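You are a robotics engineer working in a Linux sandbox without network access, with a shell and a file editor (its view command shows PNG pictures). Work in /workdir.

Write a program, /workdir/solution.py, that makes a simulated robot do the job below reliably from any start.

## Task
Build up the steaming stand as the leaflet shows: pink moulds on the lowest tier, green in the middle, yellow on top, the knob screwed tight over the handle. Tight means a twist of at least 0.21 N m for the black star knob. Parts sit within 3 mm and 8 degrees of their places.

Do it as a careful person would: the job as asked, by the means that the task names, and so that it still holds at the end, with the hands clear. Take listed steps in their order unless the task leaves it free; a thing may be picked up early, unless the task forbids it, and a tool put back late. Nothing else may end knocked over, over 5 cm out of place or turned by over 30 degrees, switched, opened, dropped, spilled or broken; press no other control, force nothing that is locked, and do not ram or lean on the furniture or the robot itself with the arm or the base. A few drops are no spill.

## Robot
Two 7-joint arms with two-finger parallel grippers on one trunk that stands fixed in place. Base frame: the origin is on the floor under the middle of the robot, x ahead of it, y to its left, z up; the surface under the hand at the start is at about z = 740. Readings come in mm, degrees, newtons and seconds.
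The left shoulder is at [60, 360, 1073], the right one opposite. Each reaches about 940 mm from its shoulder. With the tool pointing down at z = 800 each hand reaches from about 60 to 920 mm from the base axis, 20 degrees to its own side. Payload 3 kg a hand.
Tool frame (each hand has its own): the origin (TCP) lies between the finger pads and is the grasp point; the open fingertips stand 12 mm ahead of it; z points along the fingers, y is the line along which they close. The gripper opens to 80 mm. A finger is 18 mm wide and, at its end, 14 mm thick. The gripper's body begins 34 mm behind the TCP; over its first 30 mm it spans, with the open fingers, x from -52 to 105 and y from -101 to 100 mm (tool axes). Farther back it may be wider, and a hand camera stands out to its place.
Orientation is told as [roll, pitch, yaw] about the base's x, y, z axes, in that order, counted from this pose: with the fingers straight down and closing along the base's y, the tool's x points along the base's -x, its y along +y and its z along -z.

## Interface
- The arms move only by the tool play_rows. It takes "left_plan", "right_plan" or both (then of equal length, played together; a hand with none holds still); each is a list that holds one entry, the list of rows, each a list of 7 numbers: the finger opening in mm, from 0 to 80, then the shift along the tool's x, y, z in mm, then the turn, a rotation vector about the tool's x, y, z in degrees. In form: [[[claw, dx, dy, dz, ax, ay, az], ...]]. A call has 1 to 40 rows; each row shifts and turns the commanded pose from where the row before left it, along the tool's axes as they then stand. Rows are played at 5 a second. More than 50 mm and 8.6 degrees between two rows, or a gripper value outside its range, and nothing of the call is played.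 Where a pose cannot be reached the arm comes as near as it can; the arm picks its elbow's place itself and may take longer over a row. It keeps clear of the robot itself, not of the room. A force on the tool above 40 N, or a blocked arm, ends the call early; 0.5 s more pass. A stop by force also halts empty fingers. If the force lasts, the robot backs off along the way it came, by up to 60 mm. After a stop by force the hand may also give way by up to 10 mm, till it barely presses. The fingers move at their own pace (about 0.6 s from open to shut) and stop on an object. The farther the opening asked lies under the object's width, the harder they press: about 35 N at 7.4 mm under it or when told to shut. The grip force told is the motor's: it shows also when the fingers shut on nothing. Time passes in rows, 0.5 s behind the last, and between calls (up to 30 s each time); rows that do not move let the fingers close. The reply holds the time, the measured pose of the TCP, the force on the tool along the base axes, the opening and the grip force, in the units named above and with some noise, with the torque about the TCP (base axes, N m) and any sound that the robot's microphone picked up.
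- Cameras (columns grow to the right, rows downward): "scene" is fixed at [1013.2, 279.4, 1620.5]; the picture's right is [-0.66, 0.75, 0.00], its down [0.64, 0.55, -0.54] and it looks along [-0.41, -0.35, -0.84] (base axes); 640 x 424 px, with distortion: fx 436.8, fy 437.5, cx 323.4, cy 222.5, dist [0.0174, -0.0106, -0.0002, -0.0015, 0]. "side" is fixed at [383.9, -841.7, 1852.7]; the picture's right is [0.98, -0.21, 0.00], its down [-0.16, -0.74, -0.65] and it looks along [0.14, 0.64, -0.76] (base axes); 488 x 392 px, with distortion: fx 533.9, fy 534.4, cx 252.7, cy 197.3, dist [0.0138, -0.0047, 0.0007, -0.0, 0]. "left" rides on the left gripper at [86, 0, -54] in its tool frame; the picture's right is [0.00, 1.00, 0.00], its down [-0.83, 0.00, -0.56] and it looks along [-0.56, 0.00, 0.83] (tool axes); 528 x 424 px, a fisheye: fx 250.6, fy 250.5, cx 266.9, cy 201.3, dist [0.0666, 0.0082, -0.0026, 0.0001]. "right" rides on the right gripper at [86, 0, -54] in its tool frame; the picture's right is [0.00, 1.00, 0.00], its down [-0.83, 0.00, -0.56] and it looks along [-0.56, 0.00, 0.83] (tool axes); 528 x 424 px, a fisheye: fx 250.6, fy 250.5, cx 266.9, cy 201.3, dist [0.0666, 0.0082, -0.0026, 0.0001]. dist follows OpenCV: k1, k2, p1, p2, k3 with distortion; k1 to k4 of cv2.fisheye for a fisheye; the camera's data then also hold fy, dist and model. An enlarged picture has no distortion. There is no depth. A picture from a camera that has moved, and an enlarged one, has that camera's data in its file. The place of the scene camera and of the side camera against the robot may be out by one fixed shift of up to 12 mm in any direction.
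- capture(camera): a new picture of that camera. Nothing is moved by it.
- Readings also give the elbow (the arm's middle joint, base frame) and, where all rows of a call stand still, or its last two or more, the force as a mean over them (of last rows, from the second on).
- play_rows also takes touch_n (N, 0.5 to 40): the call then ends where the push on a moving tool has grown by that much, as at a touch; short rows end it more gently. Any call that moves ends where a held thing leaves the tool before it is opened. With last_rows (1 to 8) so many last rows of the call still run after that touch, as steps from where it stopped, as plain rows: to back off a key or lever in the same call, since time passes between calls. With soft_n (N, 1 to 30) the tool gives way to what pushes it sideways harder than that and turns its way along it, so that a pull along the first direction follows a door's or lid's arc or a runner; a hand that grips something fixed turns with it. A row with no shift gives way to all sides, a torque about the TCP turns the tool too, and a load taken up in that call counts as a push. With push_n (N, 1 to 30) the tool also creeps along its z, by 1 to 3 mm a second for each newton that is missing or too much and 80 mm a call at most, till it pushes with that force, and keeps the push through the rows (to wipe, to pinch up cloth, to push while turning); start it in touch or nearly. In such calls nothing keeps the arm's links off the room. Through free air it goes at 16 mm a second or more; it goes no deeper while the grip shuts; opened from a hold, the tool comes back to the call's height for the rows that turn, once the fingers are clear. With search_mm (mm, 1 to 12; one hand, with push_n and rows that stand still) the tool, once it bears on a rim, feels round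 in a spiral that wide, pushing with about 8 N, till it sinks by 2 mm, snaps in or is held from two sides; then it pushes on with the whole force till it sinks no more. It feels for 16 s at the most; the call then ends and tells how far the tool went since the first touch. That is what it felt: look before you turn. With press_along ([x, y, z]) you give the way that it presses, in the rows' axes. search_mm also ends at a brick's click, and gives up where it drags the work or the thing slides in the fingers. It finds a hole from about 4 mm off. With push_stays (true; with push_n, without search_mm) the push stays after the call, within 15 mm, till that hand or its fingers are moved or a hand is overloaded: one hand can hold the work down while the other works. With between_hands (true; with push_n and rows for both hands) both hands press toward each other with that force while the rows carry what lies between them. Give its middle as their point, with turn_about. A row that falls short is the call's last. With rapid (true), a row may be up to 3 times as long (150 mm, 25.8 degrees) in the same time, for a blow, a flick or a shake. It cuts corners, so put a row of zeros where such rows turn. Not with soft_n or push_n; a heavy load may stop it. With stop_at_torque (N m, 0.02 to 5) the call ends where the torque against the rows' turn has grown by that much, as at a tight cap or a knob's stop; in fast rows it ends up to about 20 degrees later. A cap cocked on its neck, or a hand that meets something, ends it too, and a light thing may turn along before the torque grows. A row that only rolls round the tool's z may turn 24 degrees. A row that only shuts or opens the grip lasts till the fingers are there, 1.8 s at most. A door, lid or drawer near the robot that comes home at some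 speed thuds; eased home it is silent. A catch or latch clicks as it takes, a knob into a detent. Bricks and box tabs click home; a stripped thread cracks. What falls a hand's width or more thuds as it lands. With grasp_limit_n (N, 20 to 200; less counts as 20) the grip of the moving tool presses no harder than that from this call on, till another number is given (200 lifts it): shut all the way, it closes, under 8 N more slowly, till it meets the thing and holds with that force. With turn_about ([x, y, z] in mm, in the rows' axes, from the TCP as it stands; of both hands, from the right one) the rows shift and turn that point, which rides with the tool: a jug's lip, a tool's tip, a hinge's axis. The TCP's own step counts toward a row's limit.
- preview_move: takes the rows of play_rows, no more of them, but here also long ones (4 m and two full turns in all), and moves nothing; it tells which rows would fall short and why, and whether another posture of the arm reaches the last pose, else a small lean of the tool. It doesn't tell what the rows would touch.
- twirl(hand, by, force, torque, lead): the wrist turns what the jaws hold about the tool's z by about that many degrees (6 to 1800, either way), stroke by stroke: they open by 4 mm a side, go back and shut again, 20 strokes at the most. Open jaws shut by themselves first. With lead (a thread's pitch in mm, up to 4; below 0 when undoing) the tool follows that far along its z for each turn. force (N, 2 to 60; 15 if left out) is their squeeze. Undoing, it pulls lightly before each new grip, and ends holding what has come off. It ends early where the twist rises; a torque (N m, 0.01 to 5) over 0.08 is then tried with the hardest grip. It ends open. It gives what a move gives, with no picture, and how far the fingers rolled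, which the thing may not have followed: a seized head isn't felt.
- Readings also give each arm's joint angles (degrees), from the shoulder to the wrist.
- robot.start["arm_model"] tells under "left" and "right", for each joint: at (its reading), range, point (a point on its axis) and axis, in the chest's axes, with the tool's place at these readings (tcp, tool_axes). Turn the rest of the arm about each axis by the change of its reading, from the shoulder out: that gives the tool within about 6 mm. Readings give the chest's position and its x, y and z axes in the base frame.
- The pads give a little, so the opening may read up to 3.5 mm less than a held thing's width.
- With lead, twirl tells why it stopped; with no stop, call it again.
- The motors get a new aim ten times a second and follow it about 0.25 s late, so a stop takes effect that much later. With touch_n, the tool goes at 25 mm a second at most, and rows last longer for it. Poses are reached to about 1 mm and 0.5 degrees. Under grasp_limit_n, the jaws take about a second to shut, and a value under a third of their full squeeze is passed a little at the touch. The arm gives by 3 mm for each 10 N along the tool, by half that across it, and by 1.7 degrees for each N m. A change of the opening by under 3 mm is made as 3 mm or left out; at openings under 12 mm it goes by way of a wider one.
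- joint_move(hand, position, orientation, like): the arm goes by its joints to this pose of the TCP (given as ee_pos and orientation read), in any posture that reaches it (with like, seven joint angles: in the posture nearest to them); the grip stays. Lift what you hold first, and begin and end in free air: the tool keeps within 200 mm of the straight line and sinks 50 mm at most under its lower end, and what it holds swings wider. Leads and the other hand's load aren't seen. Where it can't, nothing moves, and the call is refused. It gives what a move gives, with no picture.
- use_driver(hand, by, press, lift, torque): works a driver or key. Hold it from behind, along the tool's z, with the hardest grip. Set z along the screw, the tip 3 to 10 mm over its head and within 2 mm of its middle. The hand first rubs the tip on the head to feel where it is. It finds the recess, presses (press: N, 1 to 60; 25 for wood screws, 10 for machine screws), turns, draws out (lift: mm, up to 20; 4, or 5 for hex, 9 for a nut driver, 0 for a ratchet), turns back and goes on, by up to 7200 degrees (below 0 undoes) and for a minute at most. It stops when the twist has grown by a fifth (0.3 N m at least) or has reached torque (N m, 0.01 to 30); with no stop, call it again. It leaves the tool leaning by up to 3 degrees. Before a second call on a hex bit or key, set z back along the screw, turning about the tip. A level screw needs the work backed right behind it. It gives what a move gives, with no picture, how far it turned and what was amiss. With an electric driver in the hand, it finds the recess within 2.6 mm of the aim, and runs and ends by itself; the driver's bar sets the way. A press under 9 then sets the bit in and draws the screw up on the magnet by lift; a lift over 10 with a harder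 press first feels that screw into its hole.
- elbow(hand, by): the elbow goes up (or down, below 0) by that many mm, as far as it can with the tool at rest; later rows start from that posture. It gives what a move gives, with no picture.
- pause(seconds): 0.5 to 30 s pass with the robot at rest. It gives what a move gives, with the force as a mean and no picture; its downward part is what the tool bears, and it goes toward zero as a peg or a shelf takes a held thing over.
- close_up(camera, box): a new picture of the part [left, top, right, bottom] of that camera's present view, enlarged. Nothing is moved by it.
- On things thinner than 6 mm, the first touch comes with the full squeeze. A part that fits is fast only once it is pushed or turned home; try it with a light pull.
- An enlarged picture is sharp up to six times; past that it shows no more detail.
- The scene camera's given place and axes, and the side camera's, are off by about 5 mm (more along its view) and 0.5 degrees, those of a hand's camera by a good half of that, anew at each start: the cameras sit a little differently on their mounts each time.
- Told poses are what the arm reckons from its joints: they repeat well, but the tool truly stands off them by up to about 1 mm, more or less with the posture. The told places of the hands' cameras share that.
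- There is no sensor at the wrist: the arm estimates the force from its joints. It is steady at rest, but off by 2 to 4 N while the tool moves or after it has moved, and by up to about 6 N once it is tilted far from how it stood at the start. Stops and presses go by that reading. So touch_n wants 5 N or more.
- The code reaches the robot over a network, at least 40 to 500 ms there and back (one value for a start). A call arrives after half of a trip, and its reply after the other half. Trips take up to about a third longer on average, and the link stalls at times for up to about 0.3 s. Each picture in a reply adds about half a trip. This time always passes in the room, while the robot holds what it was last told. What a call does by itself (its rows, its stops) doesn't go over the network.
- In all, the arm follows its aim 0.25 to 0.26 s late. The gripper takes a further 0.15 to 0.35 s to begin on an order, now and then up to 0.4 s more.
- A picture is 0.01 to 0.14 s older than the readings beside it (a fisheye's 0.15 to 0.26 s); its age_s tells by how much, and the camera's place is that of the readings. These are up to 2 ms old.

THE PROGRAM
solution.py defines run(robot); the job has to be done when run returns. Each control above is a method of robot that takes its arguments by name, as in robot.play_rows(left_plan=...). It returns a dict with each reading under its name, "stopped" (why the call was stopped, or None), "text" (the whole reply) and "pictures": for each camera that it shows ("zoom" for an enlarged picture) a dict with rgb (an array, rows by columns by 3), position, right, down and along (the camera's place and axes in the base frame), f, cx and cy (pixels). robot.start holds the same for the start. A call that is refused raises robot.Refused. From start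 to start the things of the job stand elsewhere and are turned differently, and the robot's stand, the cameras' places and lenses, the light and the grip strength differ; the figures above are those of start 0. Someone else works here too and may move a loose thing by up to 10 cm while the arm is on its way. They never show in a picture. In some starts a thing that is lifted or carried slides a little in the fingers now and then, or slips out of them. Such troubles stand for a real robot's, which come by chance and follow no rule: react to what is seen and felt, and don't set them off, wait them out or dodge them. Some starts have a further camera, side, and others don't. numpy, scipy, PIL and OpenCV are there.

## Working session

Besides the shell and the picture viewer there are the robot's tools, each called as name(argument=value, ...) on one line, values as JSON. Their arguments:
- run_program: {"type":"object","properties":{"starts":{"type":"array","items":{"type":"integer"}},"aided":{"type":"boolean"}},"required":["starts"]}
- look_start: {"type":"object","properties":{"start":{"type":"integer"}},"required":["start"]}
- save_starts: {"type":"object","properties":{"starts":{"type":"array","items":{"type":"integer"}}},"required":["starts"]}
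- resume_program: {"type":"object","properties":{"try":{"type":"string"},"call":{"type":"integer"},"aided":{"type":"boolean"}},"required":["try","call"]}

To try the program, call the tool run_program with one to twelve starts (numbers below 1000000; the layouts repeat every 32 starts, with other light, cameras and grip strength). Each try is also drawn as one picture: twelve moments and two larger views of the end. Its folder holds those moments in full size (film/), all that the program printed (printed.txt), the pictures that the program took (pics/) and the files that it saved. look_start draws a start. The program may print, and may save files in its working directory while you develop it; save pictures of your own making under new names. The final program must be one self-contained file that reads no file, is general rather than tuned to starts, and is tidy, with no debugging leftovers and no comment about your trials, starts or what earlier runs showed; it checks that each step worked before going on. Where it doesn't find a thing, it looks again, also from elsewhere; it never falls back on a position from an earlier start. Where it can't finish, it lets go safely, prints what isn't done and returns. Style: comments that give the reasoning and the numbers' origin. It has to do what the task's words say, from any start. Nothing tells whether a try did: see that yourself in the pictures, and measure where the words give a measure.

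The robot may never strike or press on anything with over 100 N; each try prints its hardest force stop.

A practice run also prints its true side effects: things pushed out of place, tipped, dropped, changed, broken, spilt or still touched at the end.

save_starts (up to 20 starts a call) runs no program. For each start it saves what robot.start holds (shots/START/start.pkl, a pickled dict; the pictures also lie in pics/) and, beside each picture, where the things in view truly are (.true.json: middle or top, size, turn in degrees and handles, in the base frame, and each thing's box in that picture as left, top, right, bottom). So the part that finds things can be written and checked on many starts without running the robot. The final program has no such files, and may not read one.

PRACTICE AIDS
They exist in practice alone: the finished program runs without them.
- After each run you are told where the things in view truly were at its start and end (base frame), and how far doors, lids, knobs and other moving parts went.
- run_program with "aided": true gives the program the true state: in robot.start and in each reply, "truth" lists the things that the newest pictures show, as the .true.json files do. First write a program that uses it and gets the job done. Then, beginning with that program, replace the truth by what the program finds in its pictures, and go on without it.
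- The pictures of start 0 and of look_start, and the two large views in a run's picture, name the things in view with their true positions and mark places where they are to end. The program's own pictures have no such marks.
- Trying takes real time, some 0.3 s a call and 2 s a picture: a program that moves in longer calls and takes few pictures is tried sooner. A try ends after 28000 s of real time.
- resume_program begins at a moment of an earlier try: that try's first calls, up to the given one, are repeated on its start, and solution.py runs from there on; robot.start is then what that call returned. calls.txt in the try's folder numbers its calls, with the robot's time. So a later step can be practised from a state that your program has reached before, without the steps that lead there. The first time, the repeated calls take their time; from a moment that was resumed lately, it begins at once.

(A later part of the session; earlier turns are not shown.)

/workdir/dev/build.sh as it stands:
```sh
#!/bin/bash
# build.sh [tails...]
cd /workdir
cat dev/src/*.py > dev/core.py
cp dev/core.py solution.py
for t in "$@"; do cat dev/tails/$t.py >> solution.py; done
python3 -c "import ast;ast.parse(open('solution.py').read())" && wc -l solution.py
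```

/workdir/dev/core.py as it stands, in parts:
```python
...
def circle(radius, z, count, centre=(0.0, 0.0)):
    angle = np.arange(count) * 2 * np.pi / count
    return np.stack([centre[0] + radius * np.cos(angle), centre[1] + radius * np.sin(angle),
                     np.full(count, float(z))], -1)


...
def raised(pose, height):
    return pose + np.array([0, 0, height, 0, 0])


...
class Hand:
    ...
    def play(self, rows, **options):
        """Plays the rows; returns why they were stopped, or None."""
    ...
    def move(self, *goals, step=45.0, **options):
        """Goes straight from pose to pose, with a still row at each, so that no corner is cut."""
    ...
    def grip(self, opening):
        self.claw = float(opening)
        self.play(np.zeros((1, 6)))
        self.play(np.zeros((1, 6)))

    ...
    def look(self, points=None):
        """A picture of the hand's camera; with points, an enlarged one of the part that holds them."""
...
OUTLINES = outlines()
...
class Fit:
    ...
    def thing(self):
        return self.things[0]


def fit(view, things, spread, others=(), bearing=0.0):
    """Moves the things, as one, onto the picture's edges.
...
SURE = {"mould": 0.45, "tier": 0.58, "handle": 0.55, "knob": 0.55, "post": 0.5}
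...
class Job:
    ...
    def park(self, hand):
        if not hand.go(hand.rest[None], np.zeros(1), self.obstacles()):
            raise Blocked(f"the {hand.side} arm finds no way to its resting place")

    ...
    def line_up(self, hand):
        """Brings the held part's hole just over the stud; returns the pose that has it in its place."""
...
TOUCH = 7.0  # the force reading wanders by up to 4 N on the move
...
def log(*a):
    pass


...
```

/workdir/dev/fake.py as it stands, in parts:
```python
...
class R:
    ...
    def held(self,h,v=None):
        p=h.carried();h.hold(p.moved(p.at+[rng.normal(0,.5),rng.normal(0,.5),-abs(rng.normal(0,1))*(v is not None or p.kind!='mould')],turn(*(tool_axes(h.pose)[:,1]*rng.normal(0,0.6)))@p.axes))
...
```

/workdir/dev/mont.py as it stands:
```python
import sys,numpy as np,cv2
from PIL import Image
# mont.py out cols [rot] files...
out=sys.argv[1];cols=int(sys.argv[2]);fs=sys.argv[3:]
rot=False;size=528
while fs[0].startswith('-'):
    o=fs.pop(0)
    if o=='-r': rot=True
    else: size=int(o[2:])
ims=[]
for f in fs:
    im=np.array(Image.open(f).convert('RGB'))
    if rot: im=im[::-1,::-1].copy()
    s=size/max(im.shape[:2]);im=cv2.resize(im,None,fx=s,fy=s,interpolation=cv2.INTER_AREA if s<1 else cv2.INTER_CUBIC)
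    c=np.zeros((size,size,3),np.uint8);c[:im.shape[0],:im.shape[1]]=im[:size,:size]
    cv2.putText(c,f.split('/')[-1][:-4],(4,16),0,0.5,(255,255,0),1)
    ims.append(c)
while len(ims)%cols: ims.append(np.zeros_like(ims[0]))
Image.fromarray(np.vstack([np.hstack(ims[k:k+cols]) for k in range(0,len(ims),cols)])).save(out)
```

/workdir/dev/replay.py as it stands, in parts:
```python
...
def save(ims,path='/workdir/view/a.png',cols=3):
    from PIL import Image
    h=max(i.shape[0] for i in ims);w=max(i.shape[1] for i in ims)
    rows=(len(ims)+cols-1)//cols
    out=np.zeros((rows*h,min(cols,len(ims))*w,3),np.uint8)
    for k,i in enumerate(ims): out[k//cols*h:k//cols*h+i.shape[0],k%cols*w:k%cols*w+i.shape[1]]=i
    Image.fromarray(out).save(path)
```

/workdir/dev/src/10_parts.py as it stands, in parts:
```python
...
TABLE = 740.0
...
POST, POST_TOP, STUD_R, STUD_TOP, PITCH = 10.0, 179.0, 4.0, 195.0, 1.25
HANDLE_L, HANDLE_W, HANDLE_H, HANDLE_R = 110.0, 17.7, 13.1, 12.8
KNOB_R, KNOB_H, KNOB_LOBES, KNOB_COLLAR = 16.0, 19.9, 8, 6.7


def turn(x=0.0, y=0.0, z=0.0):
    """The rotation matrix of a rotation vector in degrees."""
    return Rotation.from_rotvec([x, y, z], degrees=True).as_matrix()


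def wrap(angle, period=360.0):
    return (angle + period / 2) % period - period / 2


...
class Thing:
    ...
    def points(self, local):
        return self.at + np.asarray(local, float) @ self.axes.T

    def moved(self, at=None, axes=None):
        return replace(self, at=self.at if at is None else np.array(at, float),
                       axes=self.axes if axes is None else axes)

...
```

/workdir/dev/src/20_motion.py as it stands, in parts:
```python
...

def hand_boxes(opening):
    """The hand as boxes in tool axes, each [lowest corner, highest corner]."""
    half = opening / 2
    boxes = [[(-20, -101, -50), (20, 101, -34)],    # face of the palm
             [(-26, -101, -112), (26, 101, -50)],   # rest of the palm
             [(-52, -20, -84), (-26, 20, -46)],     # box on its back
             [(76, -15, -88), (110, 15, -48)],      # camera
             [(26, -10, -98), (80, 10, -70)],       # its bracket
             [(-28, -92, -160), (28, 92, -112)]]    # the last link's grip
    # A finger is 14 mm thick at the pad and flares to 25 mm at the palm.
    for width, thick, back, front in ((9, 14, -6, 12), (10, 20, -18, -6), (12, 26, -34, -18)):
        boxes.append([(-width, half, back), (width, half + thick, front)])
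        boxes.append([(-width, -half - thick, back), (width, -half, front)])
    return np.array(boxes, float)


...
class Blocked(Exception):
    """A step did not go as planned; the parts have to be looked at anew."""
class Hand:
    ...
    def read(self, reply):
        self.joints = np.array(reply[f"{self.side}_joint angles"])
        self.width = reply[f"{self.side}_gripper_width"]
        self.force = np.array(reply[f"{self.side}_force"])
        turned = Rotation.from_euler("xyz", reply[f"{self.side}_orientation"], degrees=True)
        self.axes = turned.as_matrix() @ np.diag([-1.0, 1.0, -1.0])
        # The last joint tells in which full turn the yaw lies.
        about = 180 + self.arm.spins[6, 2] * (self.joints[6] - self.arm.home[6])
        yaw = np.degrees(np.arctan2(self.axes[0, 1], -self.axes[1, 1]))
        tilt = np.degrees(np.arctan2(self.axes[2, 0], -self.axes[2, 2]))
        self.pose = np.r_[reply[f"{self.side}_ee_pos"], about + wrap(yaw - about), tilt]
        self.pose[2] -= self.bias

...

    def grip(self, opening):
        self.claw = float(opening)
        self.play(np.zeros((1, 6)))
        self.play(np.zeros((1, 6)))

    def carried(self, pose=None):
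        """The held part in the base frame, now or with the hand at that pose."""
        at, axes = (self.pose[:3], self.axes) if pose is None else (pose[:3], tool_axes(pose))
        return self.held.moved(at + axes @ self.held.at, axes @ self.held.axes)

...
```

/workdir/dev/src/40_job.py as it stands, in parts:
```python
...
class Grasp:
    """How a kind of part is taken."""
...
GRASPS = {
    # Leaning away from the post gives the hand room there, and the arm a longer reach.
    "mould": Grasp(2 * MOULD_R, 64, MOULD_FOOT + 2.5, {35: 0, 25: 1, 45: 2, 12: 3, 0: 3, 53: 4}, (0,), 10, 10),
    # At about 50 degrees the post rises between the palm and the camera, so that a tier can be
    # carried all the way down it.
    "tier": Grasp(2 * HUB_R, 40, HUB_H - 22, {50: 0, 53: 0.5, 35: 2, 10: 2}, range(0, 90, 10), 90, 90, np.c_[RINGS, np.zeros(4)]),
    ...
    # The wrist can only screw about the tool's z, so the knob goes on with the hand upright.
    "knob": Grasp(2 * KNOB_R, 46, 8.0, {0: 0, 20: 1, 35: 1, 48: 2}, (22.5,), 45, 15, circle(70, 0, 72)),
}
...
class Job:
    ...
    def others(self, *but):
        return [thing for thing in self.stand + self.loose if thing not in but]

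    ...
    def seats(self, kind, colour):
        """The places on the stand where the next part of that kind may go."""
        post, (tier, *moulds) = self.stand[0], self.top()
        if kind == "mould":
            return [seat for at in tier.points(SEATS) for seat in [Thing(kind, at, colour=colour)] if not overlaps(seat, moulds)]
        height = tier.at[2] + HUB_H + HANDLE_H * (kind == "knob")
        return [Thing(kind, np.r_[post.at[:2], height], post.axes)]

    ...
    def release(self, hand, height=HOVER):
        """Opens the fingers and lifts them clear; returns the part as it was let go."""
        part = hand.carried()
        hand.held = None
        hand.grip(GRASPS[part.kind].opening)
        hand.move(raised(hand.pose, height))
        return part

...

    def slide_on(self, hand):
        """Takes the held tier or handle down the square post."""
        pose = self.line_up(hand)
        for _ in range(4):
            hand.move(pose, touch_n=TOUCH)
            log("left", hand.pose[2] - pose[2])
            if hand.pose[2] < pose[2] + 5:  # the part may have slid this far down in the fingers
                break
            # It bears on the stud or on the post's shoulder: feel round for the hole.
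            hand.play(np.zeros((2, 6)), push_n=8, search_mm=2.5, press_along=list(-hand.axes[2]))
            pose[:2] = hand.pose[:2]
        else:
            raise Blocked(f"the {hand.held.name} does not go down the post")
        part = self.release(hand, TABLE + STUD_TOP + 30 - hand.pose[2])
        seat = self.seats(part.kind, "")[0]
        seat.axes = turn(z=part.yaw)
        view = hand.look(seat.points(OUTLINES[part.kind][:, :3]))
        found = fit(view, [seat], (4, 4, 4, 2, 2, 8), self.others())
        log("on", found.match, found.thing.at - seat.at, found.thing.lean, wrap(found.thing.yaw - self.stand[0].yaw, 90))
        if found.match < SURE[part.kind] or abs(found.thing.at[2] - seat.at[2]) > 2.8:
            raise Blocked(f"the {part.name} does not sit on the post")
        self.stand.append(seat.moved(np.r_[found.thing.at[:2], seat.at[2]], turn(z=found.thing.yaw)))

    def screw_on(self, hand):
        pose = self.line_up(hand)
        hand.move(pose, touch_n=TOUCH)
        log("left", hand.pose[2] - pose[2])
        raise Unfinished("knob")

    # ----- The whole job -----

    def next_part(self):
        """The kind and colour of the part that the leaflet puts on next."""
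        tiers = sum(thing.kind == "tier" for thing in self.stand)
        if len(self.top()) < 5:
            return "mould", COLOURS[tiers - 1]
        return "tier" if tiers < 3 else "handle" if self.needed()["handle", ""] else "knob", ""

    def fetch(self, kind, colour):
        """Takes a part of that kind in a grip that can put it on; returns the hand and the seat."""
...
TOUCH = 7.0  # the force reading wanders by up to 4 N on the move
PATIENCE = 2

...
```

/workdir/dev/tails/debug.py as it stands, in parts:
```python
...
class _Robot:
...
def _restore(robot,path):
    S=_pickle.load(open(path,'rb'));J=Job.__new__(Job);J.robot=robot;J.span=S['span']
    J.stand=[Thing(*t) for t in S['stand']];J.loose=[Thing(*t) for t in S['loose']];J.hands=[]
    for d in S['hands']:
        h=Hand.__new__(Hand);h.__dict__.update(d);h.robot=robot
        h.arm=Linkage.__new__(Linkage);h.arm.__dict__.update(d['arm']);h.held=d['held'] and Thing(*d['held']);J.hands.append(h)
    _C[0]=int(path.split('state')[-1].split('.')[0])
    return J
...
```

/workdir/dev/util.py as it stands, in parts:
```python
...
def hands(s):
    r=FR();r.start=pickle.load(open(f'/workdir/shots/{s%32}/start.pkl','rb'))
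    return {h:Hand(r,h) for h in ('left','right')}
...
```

```bash
cd /workdir; cat > dev/tails/t3.py <<'E'


def run(robot):
    robot=_Robot(robot);J=_restore(robot,'/workdir/runs/014_start1/state197.pkl')
    h=J.hands[1]
    pose=J.line_up(h)
    h.move(pose,touch_n=TOUCH)
    log('left',h.pose[2]-pose[2])
    def show(t=''):
        r=robot.last;log('    ',t,'M',r.get('left_moment'),'t',r.get('clock'),[x for x in r.get('truth',[]) if ('knob' in x['name'] or 'base' in x['name']) and t=='look'])
    def roll(a,step=22.5,**o):
        n=int(np.ceil(abs(a)/step));r=h.play(np.tile([0,0,0,0,0,a/n],(n,1)),**o);show();return r
    level=h.pose.copy()
    for k in range(12):
        y=h.pose[3]
        s=roll(h.joints[6]+175,push_n=15,stop_at_torque=0.3)
        level[2]-=(y-h.pose[3])/360*1.25;log('level',level[2],h.pose[2])
        if s: break
        h.grip(44);show('open')
        h.play([[0,0,-10,0,0,0]])
        roll(h.joints[6]-95)
        level[3]=h.pose[3]
        h.move(level)
        if k%3==0: h.look(circle(70,920,12,J.stand[0].at));show('look')
        h.grip(0);show('shut')
    robot.pause(seconds=1);show('pause')
    h.grip(44);show('open')
    v=h.look(circle(70,920,12,J.stand[0].at));_Image.fromarray(v.rgb).save('a1.png');show('look')
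    h.play([[0,0,-10,0,0,0]])
    roll(-90);level[3]=h.pose[3];h.move(level)
    h.grip(0);show('shut')
    h.play(np.zeros((5,6)),push_n=25,push_stays=True);show('push')
    for k in range(14):
        roll(3,push_n=25,push_stays=True)
    h.grip(44);show('open')
    h.held=None;h.claw=50
    h.move(raised(h.pose,50))
    v=h.look(circle(70,920,12,J.stand[0].at));_Image.fromarray(v.rgb).save('a2.png');show('look')
    J.park(h)
E
dev/build.sh debug t3
```

```text
1419 solution.py
```

resume_program(try="014_start1", call=197, aided=true)

```text
start 1: the program ran to its end; ended at 447 s after 102 calls; force stops 1, the hardest at 40 N; side effects: none; picture: runs/018_start1/film.png
truly, at the start (base frame, mm): steaming stand base middle [666.0, -139.0, 837.0], turned -91.0 degrees; pink nest mould middle [471.0, -121.0, 753.0], turned -141.0 degrees; pink nest mould middle [855.0, -400.0, 753.0], turned -82.0 degrees; pink nest mould middle [723.0, 124.0, 753.0], turned 93.0 degrees; pink nest mould middle [372.0, -253.0, 753.0], turned 63.0 degrees; steaming tier middle [851.0, 0.0, 763.0], turned -90.0 degrees; green nest mould middle [649.0, 101.0, 753.0], turned -91.0 degrees; green nest mould middle [615.0, -411.0, 753.0], turned -5.0 degrees; green nest mould middle [708.0, -276.0, 753.0], turned 51.0 degrees; green nest mould middle [731.0, 15.0, 753.0], turned 111.0 degrees; steaming tier middle [851.0, -260.0, 763.0], turned -90.0 degrees; yellow nest mould middle [544.0, -5.0, 753.0], turned -78.0 degrees; yellow nest mould middle [557.0, -285.0, 753.0], turned 63.0 degrees; yellow nest mould middle [748.0, -414.0, 753.0], turned -89.0 degrees; yellow nest mould middle [632.0, -5.0, 753.0], turned 95.0 degrees; wooden lifting handle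 middle [449.0, 4.0, 747.0], turned -73.0 degrees
truly, at the end (base frame, mm): steaming stand base middle [670.0, -139.0, 837.0], turned -96.0 degrees; pink nest mould middle [471.0, -121.0, 753.0], turned -141.0 degrees; pink nest mould middle [855.0, -400.0, 753.0], turned -82.0 degrees; pink nest mould middle [723.0, 124.0, 753.0], turned 93.0 degrees; pink nest mould middle [372.0, -253.0, 753.0], turned 63.0 degrees; steaming tier middle [670.0, -139.0, 883.0], turned -95.0 degrees; green nest mould middle [649.0, 101.0, 753.0], turned -91.0 degrees; green nest mould middle [615.0, -411.0, 753.0], turned -5.0 degrees; green nest mould middle [708.0, -276.0, 753.0], turned 51.0 degrees; green nest mould middle [731.0, 15.0, 753.0], turned 111.0 degrees; steaming tier middle [670.0, -139.0, 837.0], turned -94.0 degrees; yellow nest mould middle [544.0, -5.0, 753.0], turned -78.0 degrees; yellow nest mould middle [557.0, -285.0, 753.0], turned 63.0 degrees; yellow nest mould middle [748.0, -414.0, 753.0], turned -89.0 degrees; yellow nest mould middle [632.0, -5.0, 753.0], turned 95.0 degrees; wooden lifting handle middle [670.0, -139.0, 913.0], turned -97.0 degrees
truly, parts that move: brown carton back bottom flap turns from 90 (shut) to 0 (open) degrees: 0 at the start, 0 to 0 on the way, 0 at the end
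```

```bash
cd /workdir; cat runs/018_start1/log.txt | grep -v "left 1  ->" | cut -c1-530
```

```text
  play c198 left 16  -> [706.8  -85.6  968.67 230.2   -0.2 ] w 31.1 F [-1.7  2.4  0.1] J [ 20  58  30  50 -26  78  93] 
fit 1 left knob 1 m 0.88 s 1.0 at [706.86 -86.26 948.32] yaw 72.71 lean 0.21 d [-0.29 -0.92 -0.38]
fit 2 left knob 1 m 0.89 s 1.0 at [706.88 -86.25 948.31] yaw 72.55 lean 0.27 d [-0.26 -0.9  -0.4 ]
fit 3 left post 1 m 0.84 s 0.88 at [ 666.51 -139.34  740.  ] yaw -3.75 lean 0.0 d [ 0.35 -0.73 -0.  ]
  play c201 left 5  -> [ 666.3  -138.8   958.87  228.5     0.1 ] w 31.1 F [-1.2 -1.3  0.9] J [ 25  58  30  50 -26  77  97] 
  play c202 left 2 {'touch_n': 7.0} -> [ 666.7  -138.5   946.87  228.5     0.  ] w 31.1 F [-2.8 -2.1  1.7] J [ 25  58  30  51 -26  76  97] stopped in row 1 (left hand): TOUCH
left 7.42
   CALL play_rows {'push_n': 15, 'stop_at_torque': 0.3} | None | left joints allow a turn about the tool's z of: [40.0, -300.0]
  play c203 left 13 {'push_n': 15, 'stop_at_torque': 0.3} -> [ 666.3  -138.8   945.67  -43.2     0.1 ] w 31.1 F [-4.7  2.4 14.9] J [  16   66   52   50  -47   81 -169] 
      M [0.13, -0.18, 0.1] t 303.0 []
level 945.93 945.67
     open M [0.19, -0.16, 0.09] t 305.4 []
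  play c207 left 12  -> [ 666.4  -138.9   947.67  221.6     0.  ] w 44.2 F [-0.9  1.5 -1.1] J [ 29  56  21  52 -18  74  87] 
      M [-0.04, -0.14, 0.02] t 309.3 []
  play c208 left 2  -> [ 666.4  -138.7   946.27  221.3     0.  ] w 44.2 F [-0.5 -1.1 -0.7] J [ 29  56  21  52 -18  74  87] 
     look M None t None [{'name': 'steaming stand base', 'centre': [666.0, -139.0, 837.0], 'size': [142.0, 142.0, 195.0], 'yaw': -91.0, 'tilt': 0, 'foot_top_z': [740.0, 935.0]}]
     shut M [0.18, 0.09, 0.04] t 314.0 []
   CALL play_rows {'push_n': 15, 'stop_at_torque': 0.3} | None | left joints allow a turn about the tool's z of: [40.0, -300.0]
  play c212 left 12 {'push_n': 15, 'stop_at_torque': 0.3} -> [ 666.5  -138.9   944.57  -40.7     0.3 ] w 31.0 F [-3.6 -0.1 14. ] J [  18   64   47   51  -42   79 -168] 
      M [0.12, -0.14, -0.05] t 317.9 []
level 945.02 944.57
     open M [0.22, -0.33, 0.05] t 321.2 []
  play c216 left 12  -> [ 666.5  -138.6   944.87  222.9     0.  ] w 44.0 F [-0.8  0.  -1.3] J [ 33  56  12  52 -11  74  86] 
      M [0.07, -0.12, 0.07] t 325.1 []
  play c217 left 2  -> [ 666.6  -138.4   944.47  222.4     0.1 ] w 44.0 F [-0.8  0.3 -1.2] J [ 33  56  12  52 -11  74  86] 
     shut M [-0.02, -0.19, 0.06] t 328.2 []
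   CALL play_rows {'push_n': 15, 'stop_at_torque': 0.3} | None | left joints allow a turn about the tool's z of: [40.0, -300.0]
  play c220 left 12 {'push_n': 15, 'stop_at_torque': 0.3} -> [ 666.5  -138.5   943.57  -38.1     0.3 ] w 30.2 F [-5.8  1.4 14.5] J [  19   62   43   51  -38   77 -166] 
      M [0.3, -0.02, 0.05] t 332.1 []
level 944.11 943.57
     open M [0.24, -0.15, 0.15] t 334.6 []
  play c224 left 12  -> [ 667.4  -137.6   943.87  223.9     0.1 ] w 44.2 F [-3.  -1.3  0.7] J [35 55  8 52 -6 73 86] 
      M [0.22, -0.33, 0.04] t 338.5 []
  play c225 left 2  -> [ 666.6  -139.    943.87  223.4     0.1 ] w 44.2 F [-2.   0.9  0.7] J [35 55  8 52 -7 73 85] 
     shut M [0.09, -0.16, -0.03] t 342.2 []
   CALL play_rows {'push_n': 15, 'stop_at_torque': 0.3} | None | left joints allow a turn about the tool's z of: [40.0, -300.0]
  play c228 left 12 {'push_n': 15, 'stop_at_torque': 0.3} -> [ 666.8  -139.1   942.97  -36.6     0.1 ] w 29.0 F [-1.8  2.7 13.3] J [  21   61   40   51  -35   77 -166] 
      M [0.17, -0.22, 0.08] t 346.5 []
level 943.21 942.97
     open M [0.12, -0.21, 0.06] t 349.0 []
  play c232 left 12  -> [ 665.9  -139.    943.47  224.2     0.  ] w 44.0 F [-0.1 -1.6  0.3] J [38 55  2 52 -2 73 84] 
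      M [0.17, 0.01, 0.04] t 352.9 []
  play c233 left 2  -> [ 666.6  -138.3   943.27  223.8     0.  ] w 44.0 F [-0.1 -0.8  2.4] J [38 55  2 52 -2 73 84] 
     look M None t None [{'name': 'steaming stand base', 'centre': [667.0, -139.0, 837.0], 'size': [142.0, 142.0, 195.0], 'yaw': -91.0, 'tilt': 0, 'foot_top_z': [740.0, 935.0]}]
     shut M [-0.07, -0.02, 0.14] t 356.3 []
   CALL play_rows {'push_n': 15, 'stop_at_torque': 0.3} | None | left joints allow a turn about the tool's z of: [50.0, -300.0]
  play c237 left 12 {'push_n': 15, 'stop_at_torque': 0.3} -> [ 666.7  -138.7   941.87  -34.9     0.4 ] w 30.1 F [-8.7  2.4 15.5] J [  22   60   36   52  -32   76 -165] 
      M [0.24, -0.47, 0.06] t 360.1 []
level 942.31 941.87
     open M [0.23, -0.26, 0.05] t 363.1 []
  play c241 left 12  -> [ 666.6  -139.    941.77  225.      0.  ] w 44.2 F [-2.1 -0.4  0.8] J [40 55 -1 52  1 73 84] 
      M [-0.03, -0.22, -0.07] t 367.2 []
  play c242 left 2  -> [ 666.6  -138.7   942.97  224.7    -0.1 ] w 44.2 F [-2.7  0.8 -0.6] J [40 55 -1 52  1 73 84] 
     shut M [-0.07, -0.15, 0.05] t 370.8 []
   CALL play_rows {'push_n': 15, 'stop_at_torque': 0.3} | None | left joints allow a turn about the tool's z of: [50.0, -300.0]
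  play c245 left 12 {'push_n': 15, 'stop_at_torque': 0.3} -> [ 666.2  -138.4   941.67  -34.1     0.3 ] w 31.1 F [-4.8  1.1 14.3] J [  22   59   34   52  -30   75 -164] 
      M [0.16, 0.17, 0.06] t 374.7 []
level 941.41 941.67
     open M [0.11, 0.24, 0.01] t 377.4 []
  play c249 left 12  -> [ 667.4  -138.1   942.97  226.2     0.  ] w 44.0 F [-1.7  0.1  2.7] J [41 55 -3 52  3 73 84] 
      M [-0.03, -0.26, -0.06] t 381.3 []
  play c250 left 2  -> [ 666.2  -139.    941.27  225.6     0.  ] w 44.0 F [-1.2 -0.3  0.6] J [41 55 -3 53  3 72 84] 
     shut M [0.07, -0.16, 0.15] t 385.0 []
   CALL play_rows {'push_n': 15, 'stop_at_torque': 0.3} | None | left joints allow a turn about the tool's z of: [50.0, -300.0]
  play c253 left 12 {'push_n': 15, 'stop_at_torque': 0.3} -> [ 667.   -139.1   939.97  -33.5     0.3 ] w 31.0 F [-2.3  0.8 13.7] J [  23   59   33   52  -29   75 -164] 
      M [-0.14, -0.24, 0.06] t 388.8 []
level 940.51 939.97
     open M [-0.19, -0.12, -0.01] t 391.5 []
  play c257 left 12  -> [ 666.2  -139.1   940.37  225.9     0.1 ] w 44.0 F [-1.8  0.4  0.6] J [42 55 -4 53  4 72 84] 
      M [-0.19, -0.21, -0.05] t 395.4 []
  play c258 left 2  -> [ 667.1  -137.9   940.67  225.4    -0.4 ] w 44.0 F [-1.2  1.5  1.2] J [42 55 -4 53  3 72 84] 
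     look M None t None [{'name': 'steaming stand base', 'centre': [667.0, -139.0, 837.0], 'size': [142.0, 142.0, 195.0], 'yaw': -91.0, 'tilt': 0, 'foot_top_z': [740.0, 935.0]}]
     shut M [-0.11, -0.13, 0.03] t 399.3 []
   CALL play_rows {'push_n': 15, 'stop_at_torque': 0.3} | None | left joints allow a turn about the tool's z of: [50.0, -300.0]
  play c262 left 12 {'push_n': 15, 'stop_at_torque': 0.3} -> [ 666.2  -138.4   939.57  -33.2     0.2 ] w 29.0 F [-6.8  1.8 15.4] J [  23   59   32   52  -28   75 -164] 
      M [-0.05, -0.07, 0.0] t 403.0 []
level 939.61 939.57
     open M [0.08, -0.15, 0.0] t 406.0 []
  play c266 left 12  -> [ 666.6  -138.4   940.87  226.      0.1 ] w 44.0 F [-1.5 -1.3 -0.6] J [42 55 -5 52  4 73 84] 
      M [0.01, -0.14, 0.09] t 409.9 []
  play c267 left 2  -> [ 666.7  -138.5   939.97  225.6    -0.3 ] w 44.0 F [-2.1 -2.4  0.7] J [42 55 -5 53  4 72 84] 
     shut M [0.24, -0.18, 0.0] t 413.5 []
   CALL play_rows {'push_n': 15, 'stop_at_torque': 0.3} | stopped in row 5 (left hand): the torque grew by the amount asked; the commanded pose is now the measured one | left joints allow a turn about the tool's z of: [220.0, -130.0] stopped in row 5 (left hand): the torque grew by the amount asked; the commanded pose is now the measured one
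  play c270 left 12 {'push_n': 15, 'stop_at_torque': 0.3} -> [ 667.4  -138.7   939.17  138.3    -0.3 ] w 29.8 F [-1.5  0.7  1.9] J [35 55  8 53 -8 72  0] stopped in row 5 (left hand): the torque grew by the amount asked; the commanded pose is now the measured one
      M [-0.12, -0.02, 0.29] t 415.5 []
level 939.31 939.17
   CALL pause {'seconds': 1} | None | 
     pause M [0.08, -0.19, 0.28] t 417.2 []
     open M [-0.06, 0.01, 0.17] t 419.3 []
     look M None t None [{'name': 'steaming stand base', 'centre': [667.0, -139.0, 837.0], 'size': [142.0, 142.0, 195.0], 'yaw': -92.0, 'tilt': 0, 'foot_top_z': [740.0, 935.0]}, {'name': 'black star knob', 'centre': [667.0, -139.0, 930.0], 'size': [32.0, 32.0, 20.0], 'yaw': -104.0, 'tilt': 0, 'foot_top_z': [920.0, 940.0]}]
  play c276 left 4  -> [ 668.   -138.9   950.17  228.2    -0.6 ] w 43.8 F [-0.3  1.2 -1.5] J [42 55 -5 52  4 73 86] 
      M [-0.22, 0.07, -0.01] t 422.0 []
  play c277 left 2  -> [ 666.5  -138.9   938.47  227.8     0.3 ] w 43.8 F [ 1.3 -0.6  1.7] J [42 55 -4 52  4 72 86] 
     shut M [0.16, 0.0, 0.19] t 425.1 []
  play c280 left 5 {'push_n': 25, 'push_stays': True} -> [ 666.6  -139.3   938.67  228.      0.1 ] w 29.8 F [-3.3  2.  24.6] J [42 55 -4 53  4 72 86] 
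     push M [0.37, 0.21, 0.16] t 426.8 []
  play c281 left 1 {'push_n': 25, 'push_stays': True} -> [ 666.6  -139.3   938.67  225.6    -0.1 ] w 29.8 F [-4.5  2.4 25.6] J [42 55 -4 53  4 72 84] 
      M [0.37, 0.15, 0.33] t 427.7 []
  play c282 left 1 {'push_n': 25, 'push_stays': True} -> [ 666.5  -139.3   938.67  222.8     0.  ] w 29.8 F [-2.6  3.2 22.8] J [41 55 -4 53  3 72 81] 
      M [0.43, 0.35, 0.38] t 428.5 []
  play c283 left 1 {'push_n': 25, 'push_stays': True} -> [ 666.5  -139.3   938.67  219.9    -0.1 ] w 29.8 F [-4.5  2.2 26.1] J [41 55 -3 53  3 72 78] 
      M [0.32, -0.02, 0.5] t 429.4 []
  play c284 left 1 {'push_n': 25, 'push_stays': True} -> [ 666.6  -139.3   938.67  216.8    -0.1 ] w 29.8 F [-7.3  5.  27.9] J [41 55 -3 53  2 72 75] 
      M [0.1, 0.08, 0.56] t 430.2 []
  play c285 left 1 {'push_n': 25, 'push_stays': True} -> [ 666.7  -139.2   938.67  214.1    -0.1 ] w 29.8 F [-3.8  2.  24.7] J [41 55 -2 53  2 72 73] 
      M [0.25, -0.03, 0.66] t 431.1 []
  play c286 left 1 {'push_n': 25, 'push_stays': True} -> [ 666.9  -139.2   938.67  211.     -0.1 ] w 29.8 F [-4.7  3.1 24.1] J [40 55 -2 53  2 72 70] 
      M [0.22, -0.06, 0.66] t 432.0 []
  play c287 left 1 {'push_n': 25, 'push_stays': True} -> [ 667.1  -139.2   938.67  208.1    -0.1 ] w 29.8 F [-5.9  2.8 24.9] J [40 55 -2 53  1 72 67] 
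      M [0.28, -0.18, 0.67] t 432.9 []
  play c288 left 1 {'push_n': 25, 'push_stays': True} -> [ 667.2  -139.3   938.67  205.1    -0.3 ] w 30.0 F [-1.5  0.6 24.3] J [40 55 -1 53  1 71 64] 
      M [0.19, 0.0, 0.54] t 433.7 []
  play c289 left 1 {'push_n': 25, 'push_stays': True} -> [ 666.6  -139.5   938.77  202.09   -0.5 ] w 30.4 F [-3.   3.2 22.6] J [40 54 -1 54  0 71 61] 
      M [0.04, -0.22, 0.52] t 434.5 []
  play c290 left 1 {'push_n': 25, 'push_stays': True} -> [ 666.8  -139.5   938.77  199.     -0.4 ] w 30.7 F [-6.8  4.1 26.9] J [40 55  0 53  0 71 58] 
      M [0.3, -0.27, 0.53] t 435.4 []
  play c291 left 1 {'push_n': 25, 'push_stays': True} -> [ 666.7  -139.5   938.77  196.09   -0.6 ] w 31.0 F [-5.5  2.4 24.8] J [39 55  0 54  0 71 56] 
      M [0.29, -0.04, 0.48] t 436.2 []
  play c292 left 1 {'push_n': 25, 'push_stays': True} -> [ 667.   -139.4   938.77  193.09   -0.6 ] w 31.0 F [-6.   1.9 26.8] J [39 55  1 54 -1 71 53] 
      M [0.25, -0.29, 0.59] t 437.1 []
  play c293 left 1 {'push_n': 25, 'push_stays': True} -> [ 666.6  -139.4   938.77  189.7    -0.4 ] w 31.2 F [-7.9  4.5 25.5] J [39 55  1 53 -1 71 50] 
      M [0.03, -0.39, 0.51] t 437.9 []
  play c294 left 1 {'push_n': 25, 'push_stays': True} -> [ 666.5  -139.4   938.67  186.7    -0.5 ] w 31.2 F [-5.3  3.7 25.3] J [38 55  2 54 -2 71 47] 
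      M [0.34, -0.21, 0.4] t 438.8 []
     open M [0.21, -0.2, 0.07] t 440.9 []
  play c297 left 3  -> [ 665.4  -139.2   980.37  186.3     0.  ] w 50.2 F [-0.5 -0.7  0.3] J [39 54  2 49 -2 77 46] 
     look M None t None [{'name': 'steaming stand base', 'centre': [670.0, -139.0, 837.0], 'size': [142.0, 142.0, 195.0], 'yaw': -96.0, 'tilt': 0, 'foot_top_z': [740.0, 935.0]}, {'name': 'black star knob', 'centre': [670.0, -139.0, 930.0], 'size': [32.0, 32.0, 20.0], 'yaw': -128.0, 'tilt': 0, 'foot_top_z': [920.0, 940.0]}]
  play c299 left 17  -> [ 379.7   499.9  1049.47  180.     -0.2 ] w 50.2 F [-4.2 -1.4  1.5] J [  3 -38 -26 154 -18  62  -9] 
```

```bash
cd /workdir; grep -n -i "stopped\|sound" runs/018_start1/log.txt | cut -c1-330; sed -n '/c270 left/,/c281/p' runs/018_start1/log.txt | cut -c1-200; sed -n '/c294 left/,$p' runs/018_start1/log.txt | cut -c1-200; sed -n '/c203 left/,/c225/p' runs/018_start1/log.txt | cut -c1-200
```

```text
6:  play c202 left 2 {'touch_n': 7.0} -> [ 666.7  -138.5   946.87  228.5     0.  ] w 31.1 F [-2.8 -2.1  1.7] J [ 25  58  30  51 -26  76  97] stopped in row 1 (left hand): TOUCH
123:   CALL play_rows {'push_n': 15, 'stop_at_torque': 0.3} | stopped in row 5 (left hand): the torque grew by the amount asked; the commanded pose is now the measured one | left joints allow a turn about the tool's z of: [220.0, -130.0] stopped in row 5 (left hand): the torque grew by the amount asked; the commanded pose is now
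124:  play c270 left 12 {'push_n': 15, 'stop_at_torque': 0.3} -> [ 667.4  -138.7   939.17  138.3    -0.3 ] w 29.8 F [-1.5  0.7  1.9] J [35 55  8 53 -8 72  0] stopped in row 5 (left hand): the torque grew by the amount asked; the commanded pose is now the measured one
170:  play c295 left 1  -> [ 665.6  -139.1   930.77  186.3     0.  ] w 44.2 F [-2.7 -1.3  1.9] J [39 55  2 54 -2 71 46] stopped in row 1 (left hand): the force on the tool passed its limit at 40 N (the readings are from after the stop); the commanded pose is now the measured one
  play c270 left 12 {'push_n': 15, 'stop_at_torque': 0.3} -> [ 667.4  -138.7   939.17  138.3    -0.3 ] w 29.8 F [-1.5  0.7  1.9] J [35 55  8 53 -8 72  0] stopped in row 5 (left hand): the torque grew 
      M [-0.12, -0.02, 0.29] t 415.5 []
level 939.31 939.17
   CALL pause {'seconds': 1} | None | 
     pause M [0.08, -0.19, 0.28] t 417.2 []
  play c272 left 1  -> [ 667.5  -138.7   939.27  137.8    -0.4 ] w 43.8 F [ 0.1 -0.2  1.5] J [35 55  8 53 -8 72  0] 
  play c273 left 1  -> [ 667.4  -138.7   939.17  137.8    -0.3 ] w 43.8 F [0.1 0.  1.6] J [35 55  8 53 -8 72  0] 
     open M [-0.06, 0.01, 0.17] t 419.3 []
     look M None t None [{'name': 'steaming stand base', 'centre': [667.0, -139.0, 837.0], 'size': [142.0, 142.0, 195.0], 'yaw': -92.0, 'tilt': 0, 'foot_top_z': [740.0, 935.0]}, {'name': 'black star k
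  play c275 left 1  -> [ 667.3  -138.6   948.97  137.7    -0.3 ] w 43.8 F [-0.7 -1.7 -0.5] J [35 55  8 52 -8 73  0] 
  play c276 left 4  -> [ 668.   -138.9   950.17  228.2    -0.6 ] w 43.8 F [-0.3  1.2 -1.5] J [42 55 -5 52  4 73 86] 
      M [-0.22, 0.07, -0.01] t 422.0 []
  play c277 left 2  -> [ 666.5  -138.9   938.47  227.8     0.3 ] w 43.8 F [ 1.3 -0.6  1.7] J [42 55 -4 52  4 72 86] 
  play c278 left 1  -> [ 666.1  -138.9   938.97  227.8     0.3 ] w 29.8 F [ 2.4 -2.3 -0.8] J [42 55 -4 53  4 72 86] 
  play c279 left 1  -> [ 666.   -138.9   938.97  227.8     0.3 ] w 29.8 F [ 2.3 -2.2 -0.7] J [42 55 -4 53  4 72 86] 
     shut M [0.16, 0.0, 0.19] t 425.1 []
  play c280 left 5 {'push_n': 25, 'push_stays': True} -> [ 666.6  -139.3   938.67  228.      0.1 ] w 29.8 F [-3.3  2.  24.6] J [42 55 -4 53  4 72 86] 
     push M [0.37, 0.21, 0.16] t 426.8 []
  play c281 left 1 {'push_n': 25, 'push_stays': True} -> [ 666.6  -139.3   938.67  225.6    -0.1 ] w 29.8 F [-4.5  2.4 25.6] J [42 55 -4 53  4 72 84] 
  play c294 left 1 {'push_n': 25, 'push_stays': True} -> [ 666.5  -139.4   938.67  186.7    -0.5 ] w 31.2 F [-5.3  3.7 25.3] J [38 55  2 54 -2 71 47] 
      M [0.34, -0.21, 0.4] t 438.8 []
  play c295 left 1  -> [ 665.6  -139.1   930.77  186.3     0.  ] w 44.2 F [-2.7 -1.3  1.9] J [39 55  2 54 -2 71 46] stopped in row 1 (left hand): the force on the tool passed its limit at 40 N (the re
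  play c296 left 1  -> [ 665.5  -139.1   930.67  186.3     0.  ] w 44.2 F [-2.5 -1.5  0.6] J [38 55  2 54 -2 71 46] 
     open M [0.21, -0.2, 0.07] t 440.9 []
  play c297 left 3  -> [ 665.4  -139.2   980.37  186.3     0.  ] w 50.2 F [-0.5 -0.7  0.3] J [39 54  2 49 -2 77 46] 
     look M None t None [{'name': 'steaming stand base', 'centre': [670.0, -139.0, 837.0], 'size': [142.0, 142.0, 195.0], 'yaw': -96.0, 'tilt': 0, 'foot_top_z': [740.0, 935.0]}, {'name': 'black star k
  play c299 left 17  -> [ 379.7   499.9  1049.47  180.     -0.2 ] w 50.2 F [-4.2 -1.4  1.5] J [  3 -38 -26 154 -18  62  -9] 
  play c203 left 13 {'push_n': 15, 'stop_at_torque': 0.3} -> [ 666.3  -138.8   945.67  -43.2     0.1 ] w 31.1 F [-4.7  2.4 14.9] J [  16   66   52   50  -47   81 -169] 
      M [0.13, -0.18, 0.1] t 303.0 []
level 945.93 945.67
  play c204 left 1  -> [ 666.2  -138.8   945.67  -43.2     0.1 ] w 44.2 F [-1.  -1.6  2. ] J [  16   65   52   50  -47   81 -169] 
  play c205 left 1  -> [ 666.3  -138.7   945.77  -43.2     0.1 ] w 44.2 F [-1.1 -1.7  1.9] J [  16   65   52   50  -47   81 -169] 
     open M [0.19, -0.16, 0.09] t 305.4 []
  play c206 left 1  -> [ 666.3  -138.8   947.87  -43.2     0.1 ] w 44.2 F [-0.6 -1.2  0.8] J [  16   65   52   50  -47   81 -169] 
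  play c207 left 12  -> [ 666.4  -138.9   947.67  221.6     0.  ] w 44.2 F [-0.9  1.5 -1.1] J [ 29  56  21  52 -18  74  87] 
      M [-0.04, -0.14, 0.02] t 309.3 []
  play c208 left 2  -> [ 666.4  -138.7   946.27  221.3     0.  ] w 44.2 F [-0.5 -1.1 -0.7] J [ 29  56  21  52 -18  74  87] 
     look M None t None [{'name': 'steaming stand base', 'centre': [666.0, -139.0, 837.0], 'size': [142.0, 142.0, 195.0], 'yaw': -91.0, 'tilt': 0, 'foot_top_z': [740.0, 935.0]}]
  play c210 left 1  -> [ 666.5  -138.9   945.77  221.3     0.1 ] w 31.0 F [ 0.  -1.8  0. ] J [ 29  57  21  51 -18  75  87] 
  play c211 left 1  -> [ 666.5  -138.9   945.77  221.3     0.1 ] w 31.0 F [-0.2 -1.7  0.1] J [ 29  57  21  51 -18  75  87] 
     shut M [0.18, 0.09, 0.04] t 314.0 []
   CALL play_rows {'push_n': 15, 'stop_at_torque': 0.3} | None | left joints allow a turn about the tool's z of: [40.0, -300.0]
  play c212 left 12 {'push_n': 15, 'stop_at_torque': 0.3} -> [ 666.5  -138.9   944.57  -40.7     0.3 ] w 31.0 F [-3.6 -0.1 14. ] J [  18   64   47   51  -42   79 -168] 
      M [0.12, -0.14, -0.05] t 317.9 []
level 945.02 944.57
  play c213 left 1  -> [ 666.3  -138.9   943.67  -40.8    -0.2 ] w 44.0 F [-1.4 -1.3  2.5] J [  18   64   47   50  -42   80 -168] 
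  play c214 left 1  -> [ 666.6  -138.8   943.47  -40.8    -0.2 ] w 44.0 F [-1.4 -1.3  2.4] J [  18   64   47   50  -42   80 -168] 
     open M [0.22, -0.33, 0.05] t 321.2 []
  play c215 left 1  -> [ 666.5  -138.9   944.77  -40.8    -0.2 ] w 44.0 F [ 0.  -2.3  0.9] J [  18   64   47   50  -42   80 -168] 
  play c216 left 12  -> [ 666.5  -138.6   944.87  222.9     0.  ] w 44.0 F [-0.8  0.  -1.3] J [ 33  56  12  52 -11  74  86] 
      M [0.07, -0.12, 0.07] t 325.1 []
  play c217 left 2  -> [ 666.6  -138.4   944.47  222.4     0.1 ] w 44.0 F [-0.8  0.3 -1.2] J [ 33  56  12  52 -11  74  86] 
  play c218 left 1  -> [ 666.7  -138.6   944.47  222.4     0.  ] w 30.4 F [-0.7  0.3 -0.9] J [ 33  56  12  52 -11  73  86] 
  play c219 left 1  -> [ 666.7  -138.6   944.47  222.4     0.  ] w 30.4 F [-1.1  0.6 -0.9] J [ 33  56  12  52 -11  73  86] 
     shut M [-0.02, -0.19, 0.06] t 328.2 []
   CALL play_rows {'push_n': 15, 'stop_at_torque': 0.3} | None | left joints allow a turn about the tool's z of: [40.0, -300.0]
  play c220 left 12 {'push_n': 15, 'stop_at_torque': 0.3} -> [ 666.5  -138.5   943.57  -38.1     0.3 ] w 30.2 F [-5.8  1.4 14.5] J [  19   62   43   51  -38   77 -166] 
      M [0.3, -0.02, 0.05] t 332.1 []
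level 944.11 943.57
  play c221 left 1  -> [ 666.4  -138.7   942.77  -38.2     0.3 ] w 44.2 F [-1.2 -1.7  1.8] J [  19   62   43   52  -38   77 -166] 
  play c222 left 1  -> [ 666.4  -138.7   942.87  -38.2     0.3 ] w 44.2 F [-1.2 -1.6  1.5] J [  19   62   43   52  -38   77 -166] 
     open M [0.24, -0.15, 0.15] t 334.6 []
  play c223 left 1  -> [ 666.6  -138.2   944.07  -38.2    -0.2 ] w 44.2 F [-2.1 -0.1  0.6] J [  20   62   42   50  -38   78 -167] 
  play c224 left 12  -> [ 667.4  -137.6   943.87  223.9     0.1 ] w 44.2 F [-3.  -1.3  0.7] J [35 55  8 52 -6 73 86] 
      M [0.22, -0.33, 0.04] t 338.5 []
  play c225 left 2  -> [ 666.6  -139.    943.87  223.4     0.1 ] w 44.2 F [-2.   0.9  0.7] J [35 55  8 52 -7 73 85] 
```

```bash
cd /workdir; python3 dev/mont.py view/a.png 3 runs/014_start1/fit024.jpg runs/014_start1/fit025.jpg runs/018_start1/a2.png
```

```text
(no output)
```

View /workdir/view/a.png

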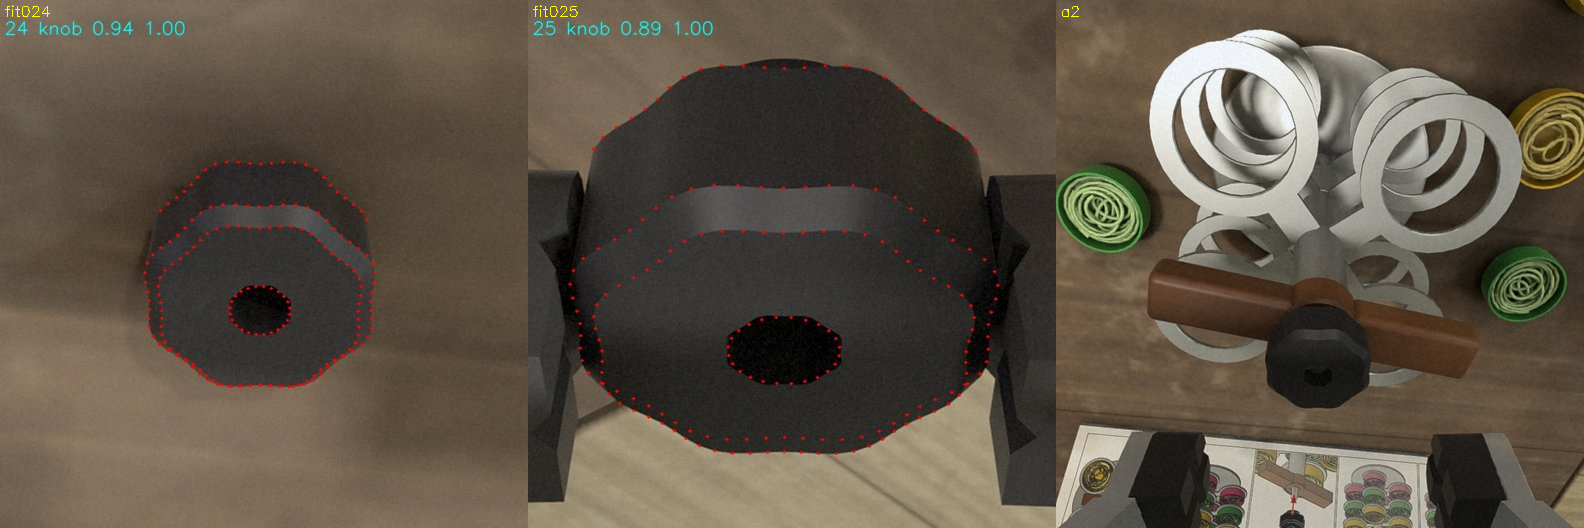

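```bash
cd /workdir; python3 - <<'E'
p='dev/src/20_motion.py';s=open(p).read()
s=s.replace('''        self.force = np.array(reply[f"{self.side}_force"])
''','''        self.force = np.array(reply[f"{self.side}_force"])
        self.twist = reply[f"{self.side}_moment"][2]
''')
s=s.replace('''    def grip(self, opening):
''','''    def press(self, rows, force, **options):
        """Plays the rows while pushing straight down; returns why they were stopped, or None."""
        stopped = self.play(rows, push_n=force, press_along=list(-self.axes[2]), **options)
        # A push that is not eased off would plunge the hand as soon as the fingers open.
        self.play(np.zeros((6, 6)), push_n=1, press_along=list(-self.axes[2]))
        return stopped

    def roll_room(self):
        """How far the last joint can turn the upright tool: clockwise and counter-clockwise, from above."""
        room = np.abs(self.arm.range[6] - self.joints[6])
        return room if self.arm.spins[6, 2] > 0 else room[::-1]

    def grip(self, opening):
''')
s=s.replace('''def hand_boxes(opening):''','''def rolls(angle, step=22.5):
    """The rows that roll the tool about its z, clockwise as seen from behind it."""
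    count = int(abs(angle) / step) + 1
    return np.tile([0, 0, 0, 0, 0, angle / count], (count, 1))


def hand_boxes(opening):''')
open(p,'w').write(s)
p='dev/src/10_parts.py';s=open(p).read()
s=s.replace("110.0, 17.7, 13.1, 12.8","110.0, 17.7, 13.4, 12.8")
s=s.replace("KNOB_R, KNOB_H, KNOB_LOBES, KNOB_COLLAR = 16.0, 19.9, 8, 6.7","KNOB_R, KNOB_H, KNOB_LOBES, KNOB_COLLAR = 16.0, 19.9, 8, 6.7\nTHREAD = 7.6  # the knob sinks over the stud by itself, all but this last part of its way")
open(p,'w').write(s)
p='dev/src/40_job.py';s=open(p).read()
s=s.replace("Grasp(2 * KNOB_R, 46, 8.0, {0: 0, 20: 1, 35: 1, 48: 2}, (22.5,),","Grasp(1.9 * KNOB_R, 46, 8.0, {0: 0, 20: 1, 35: 1, 48: 2}, (0,),")
a=s.index("    def slide_on(self, hand):");b=s.index("    # ----- The whole job -----")
s=s[:a]+'''    def lower(self, hand, short):
        """Takes the held part down over the post, until no more than that much of its way is left."""
        pose = self.line_up(hand)
        for _ in range(4):
            hand.move(pose, touch_n=TOUCH)
            log("left", hand.pose[2] - pose[2])
            if hand.pose[2] < pose[2] + short:
                return
            # It bears on the stud or on the post's shoulder: feel round for the hole.
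            hand.press(np.zeros((2, 6)), 8, search_mm=2.5)
            pose[:2] = hand.pose[:2]
        raise Blocked(f"the {hand.held.name} does not go down the post")

    def confirm(self, hand, part):
        """Looks whether the part that was just let go sits at its height on the post."""
        seat = self.seats(part.kind, "")[0].moved(axes=turn(z=part.yaw))
        view = hand.look(seat.points(1.2 * OUTLINES[part.kind][:, :3]))
        found = fit(view, [seat], (4, 4, 4, 2, 2, 8), self.others())
        log("on", found.match, found.thing.at - seat.at, found.thing.lean, wrap(found.thing.yaw - self.stand[0].yaw, 90))
        if found.match < SURE[part.kind] or abs(found.thing.at[2] - seat.at[2]) > 2.8:
            raise Blocked(f"the {part.name} does not sit on the post")
        self.stand.append(seat.moved(np.r_[found.thing.at[:2], seat.at[2]], turn(z=found.thing.yaw)))

    def slide_on(self, hand):
        """Puts the held tier or handle on the square post."""
        self.lower(hand, 5)  # the part may have slid this far down in the fingers
        self.confirm(hand, self.release(hand, TABLE + STUD_TOP + 30 - hand.pose[2]))

    def stroke(self, hand):
        """Turns the knob as far as the wrist goes and lets it go; returns the twist that it held, if it met its seat."""
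        # The loose stand would turn along at 0.1 N m. Pressed on the table with 22 N it holds 0.5.
        # The torque's reading wanders by 0.15 N m at most, so 0.3 means the seat.
        stopped = hand.press(rolls(max(hand.roll_room()[0] - 35, 0)), 22, stop_at_torque=0.3)
        if stopped:
            hand.press(rolls(24, 2), 22, stop_at_torque=0.25)
        twist = hand.twist
        hand.grip(GRASPS["knob"].opening)
        log("twist", twist, hand.twist)
        return twist - hand.twist if stopped else 0.0

    def screw_on(self, hand):
        """Screws the held knob down, stroke by stroke, until it is tight."""
        if np.hypot(*(hand.carried().at - self.stand[0].at)[:2]) > STUD_R:  # else it is on its thread already
            self.lower(hand, THREAD + 4)
        pose, lowest = hand.pose.copy(), hand.pose[2] - hand.carried().at[2] + self.seats("knob", "")[0].at[2]
        in_hand, hand.held = hand.held, None
        for _ in range(14):  # the thread takes nine strokes
            if self.stroke(hand) > TIGHT:
                break
            pose[2] = max(pose[2] - PITCH * (pose[3] - hand.pose[3]) / 360, lowest)
            # Going back by whole lobes keeps the same firm grip.
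            hand.play(rolls(-45 * ((hand.roll_room()[1] - 15) // 45)))
            pose[3] = hand.pose[3]
            hand.move(pose)
            hand.grip(0)
            if abs(hand.width - GRASPS["knob"].width) > 4:
                raise Blocked("the knob is no longer between the fingers")
        else:
            raise Blocked("the knob does not get tight")
        knob = in_hand.moved(axes=hand.axes @ in_hand.axes)
        hand.move(raised(hand.pose, 40))
        self.confirm(hand, knob)

'''+s[b:]
s=s.replace("PATIENCE = 2","TIGHT = 0.28  # N m: the 0.21 that is asked for, and the noise of two readings\nPATIENCE = 2")
open(p,'w').write(s)
E
cat > dev/tails/t3.py <<'E'


def run(robot):
    robot=_Robot(robot);J=_restore(robot,'/workdir/runs/014_start1/state190.pkl')
    J.stand[-1].at[2]=906
    hand,seat=J.fetch('knob','')
    J.screw_on(hand)
    log([x for x in robot.last.get('truth',[]) if ('knob' in x['name'] or 'base' in x['name'])])
    h=hand
    # undo slowly, to read the torque that it really holds
    h.move(raised(h.pose,-40));h.grip(0);log('M',h.twist)
    for k in range(12):
        h.play(rolls(-2.9,3),push_n=22);log('M',h.twist)
    h.press(np.zeros((1,6)),5)
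    h.grip(46);log('M',h.twist);h.move(raised(h.pose,40))
    h.look(circle(70,920,12,J.stand[0].at));log([x for x in robot.last.get('truth',[]) if ('knob' in x['name'] or 'base' in x['name'])])
E
dev/build.sh debug t3
```

```text
1451 solution.py
```

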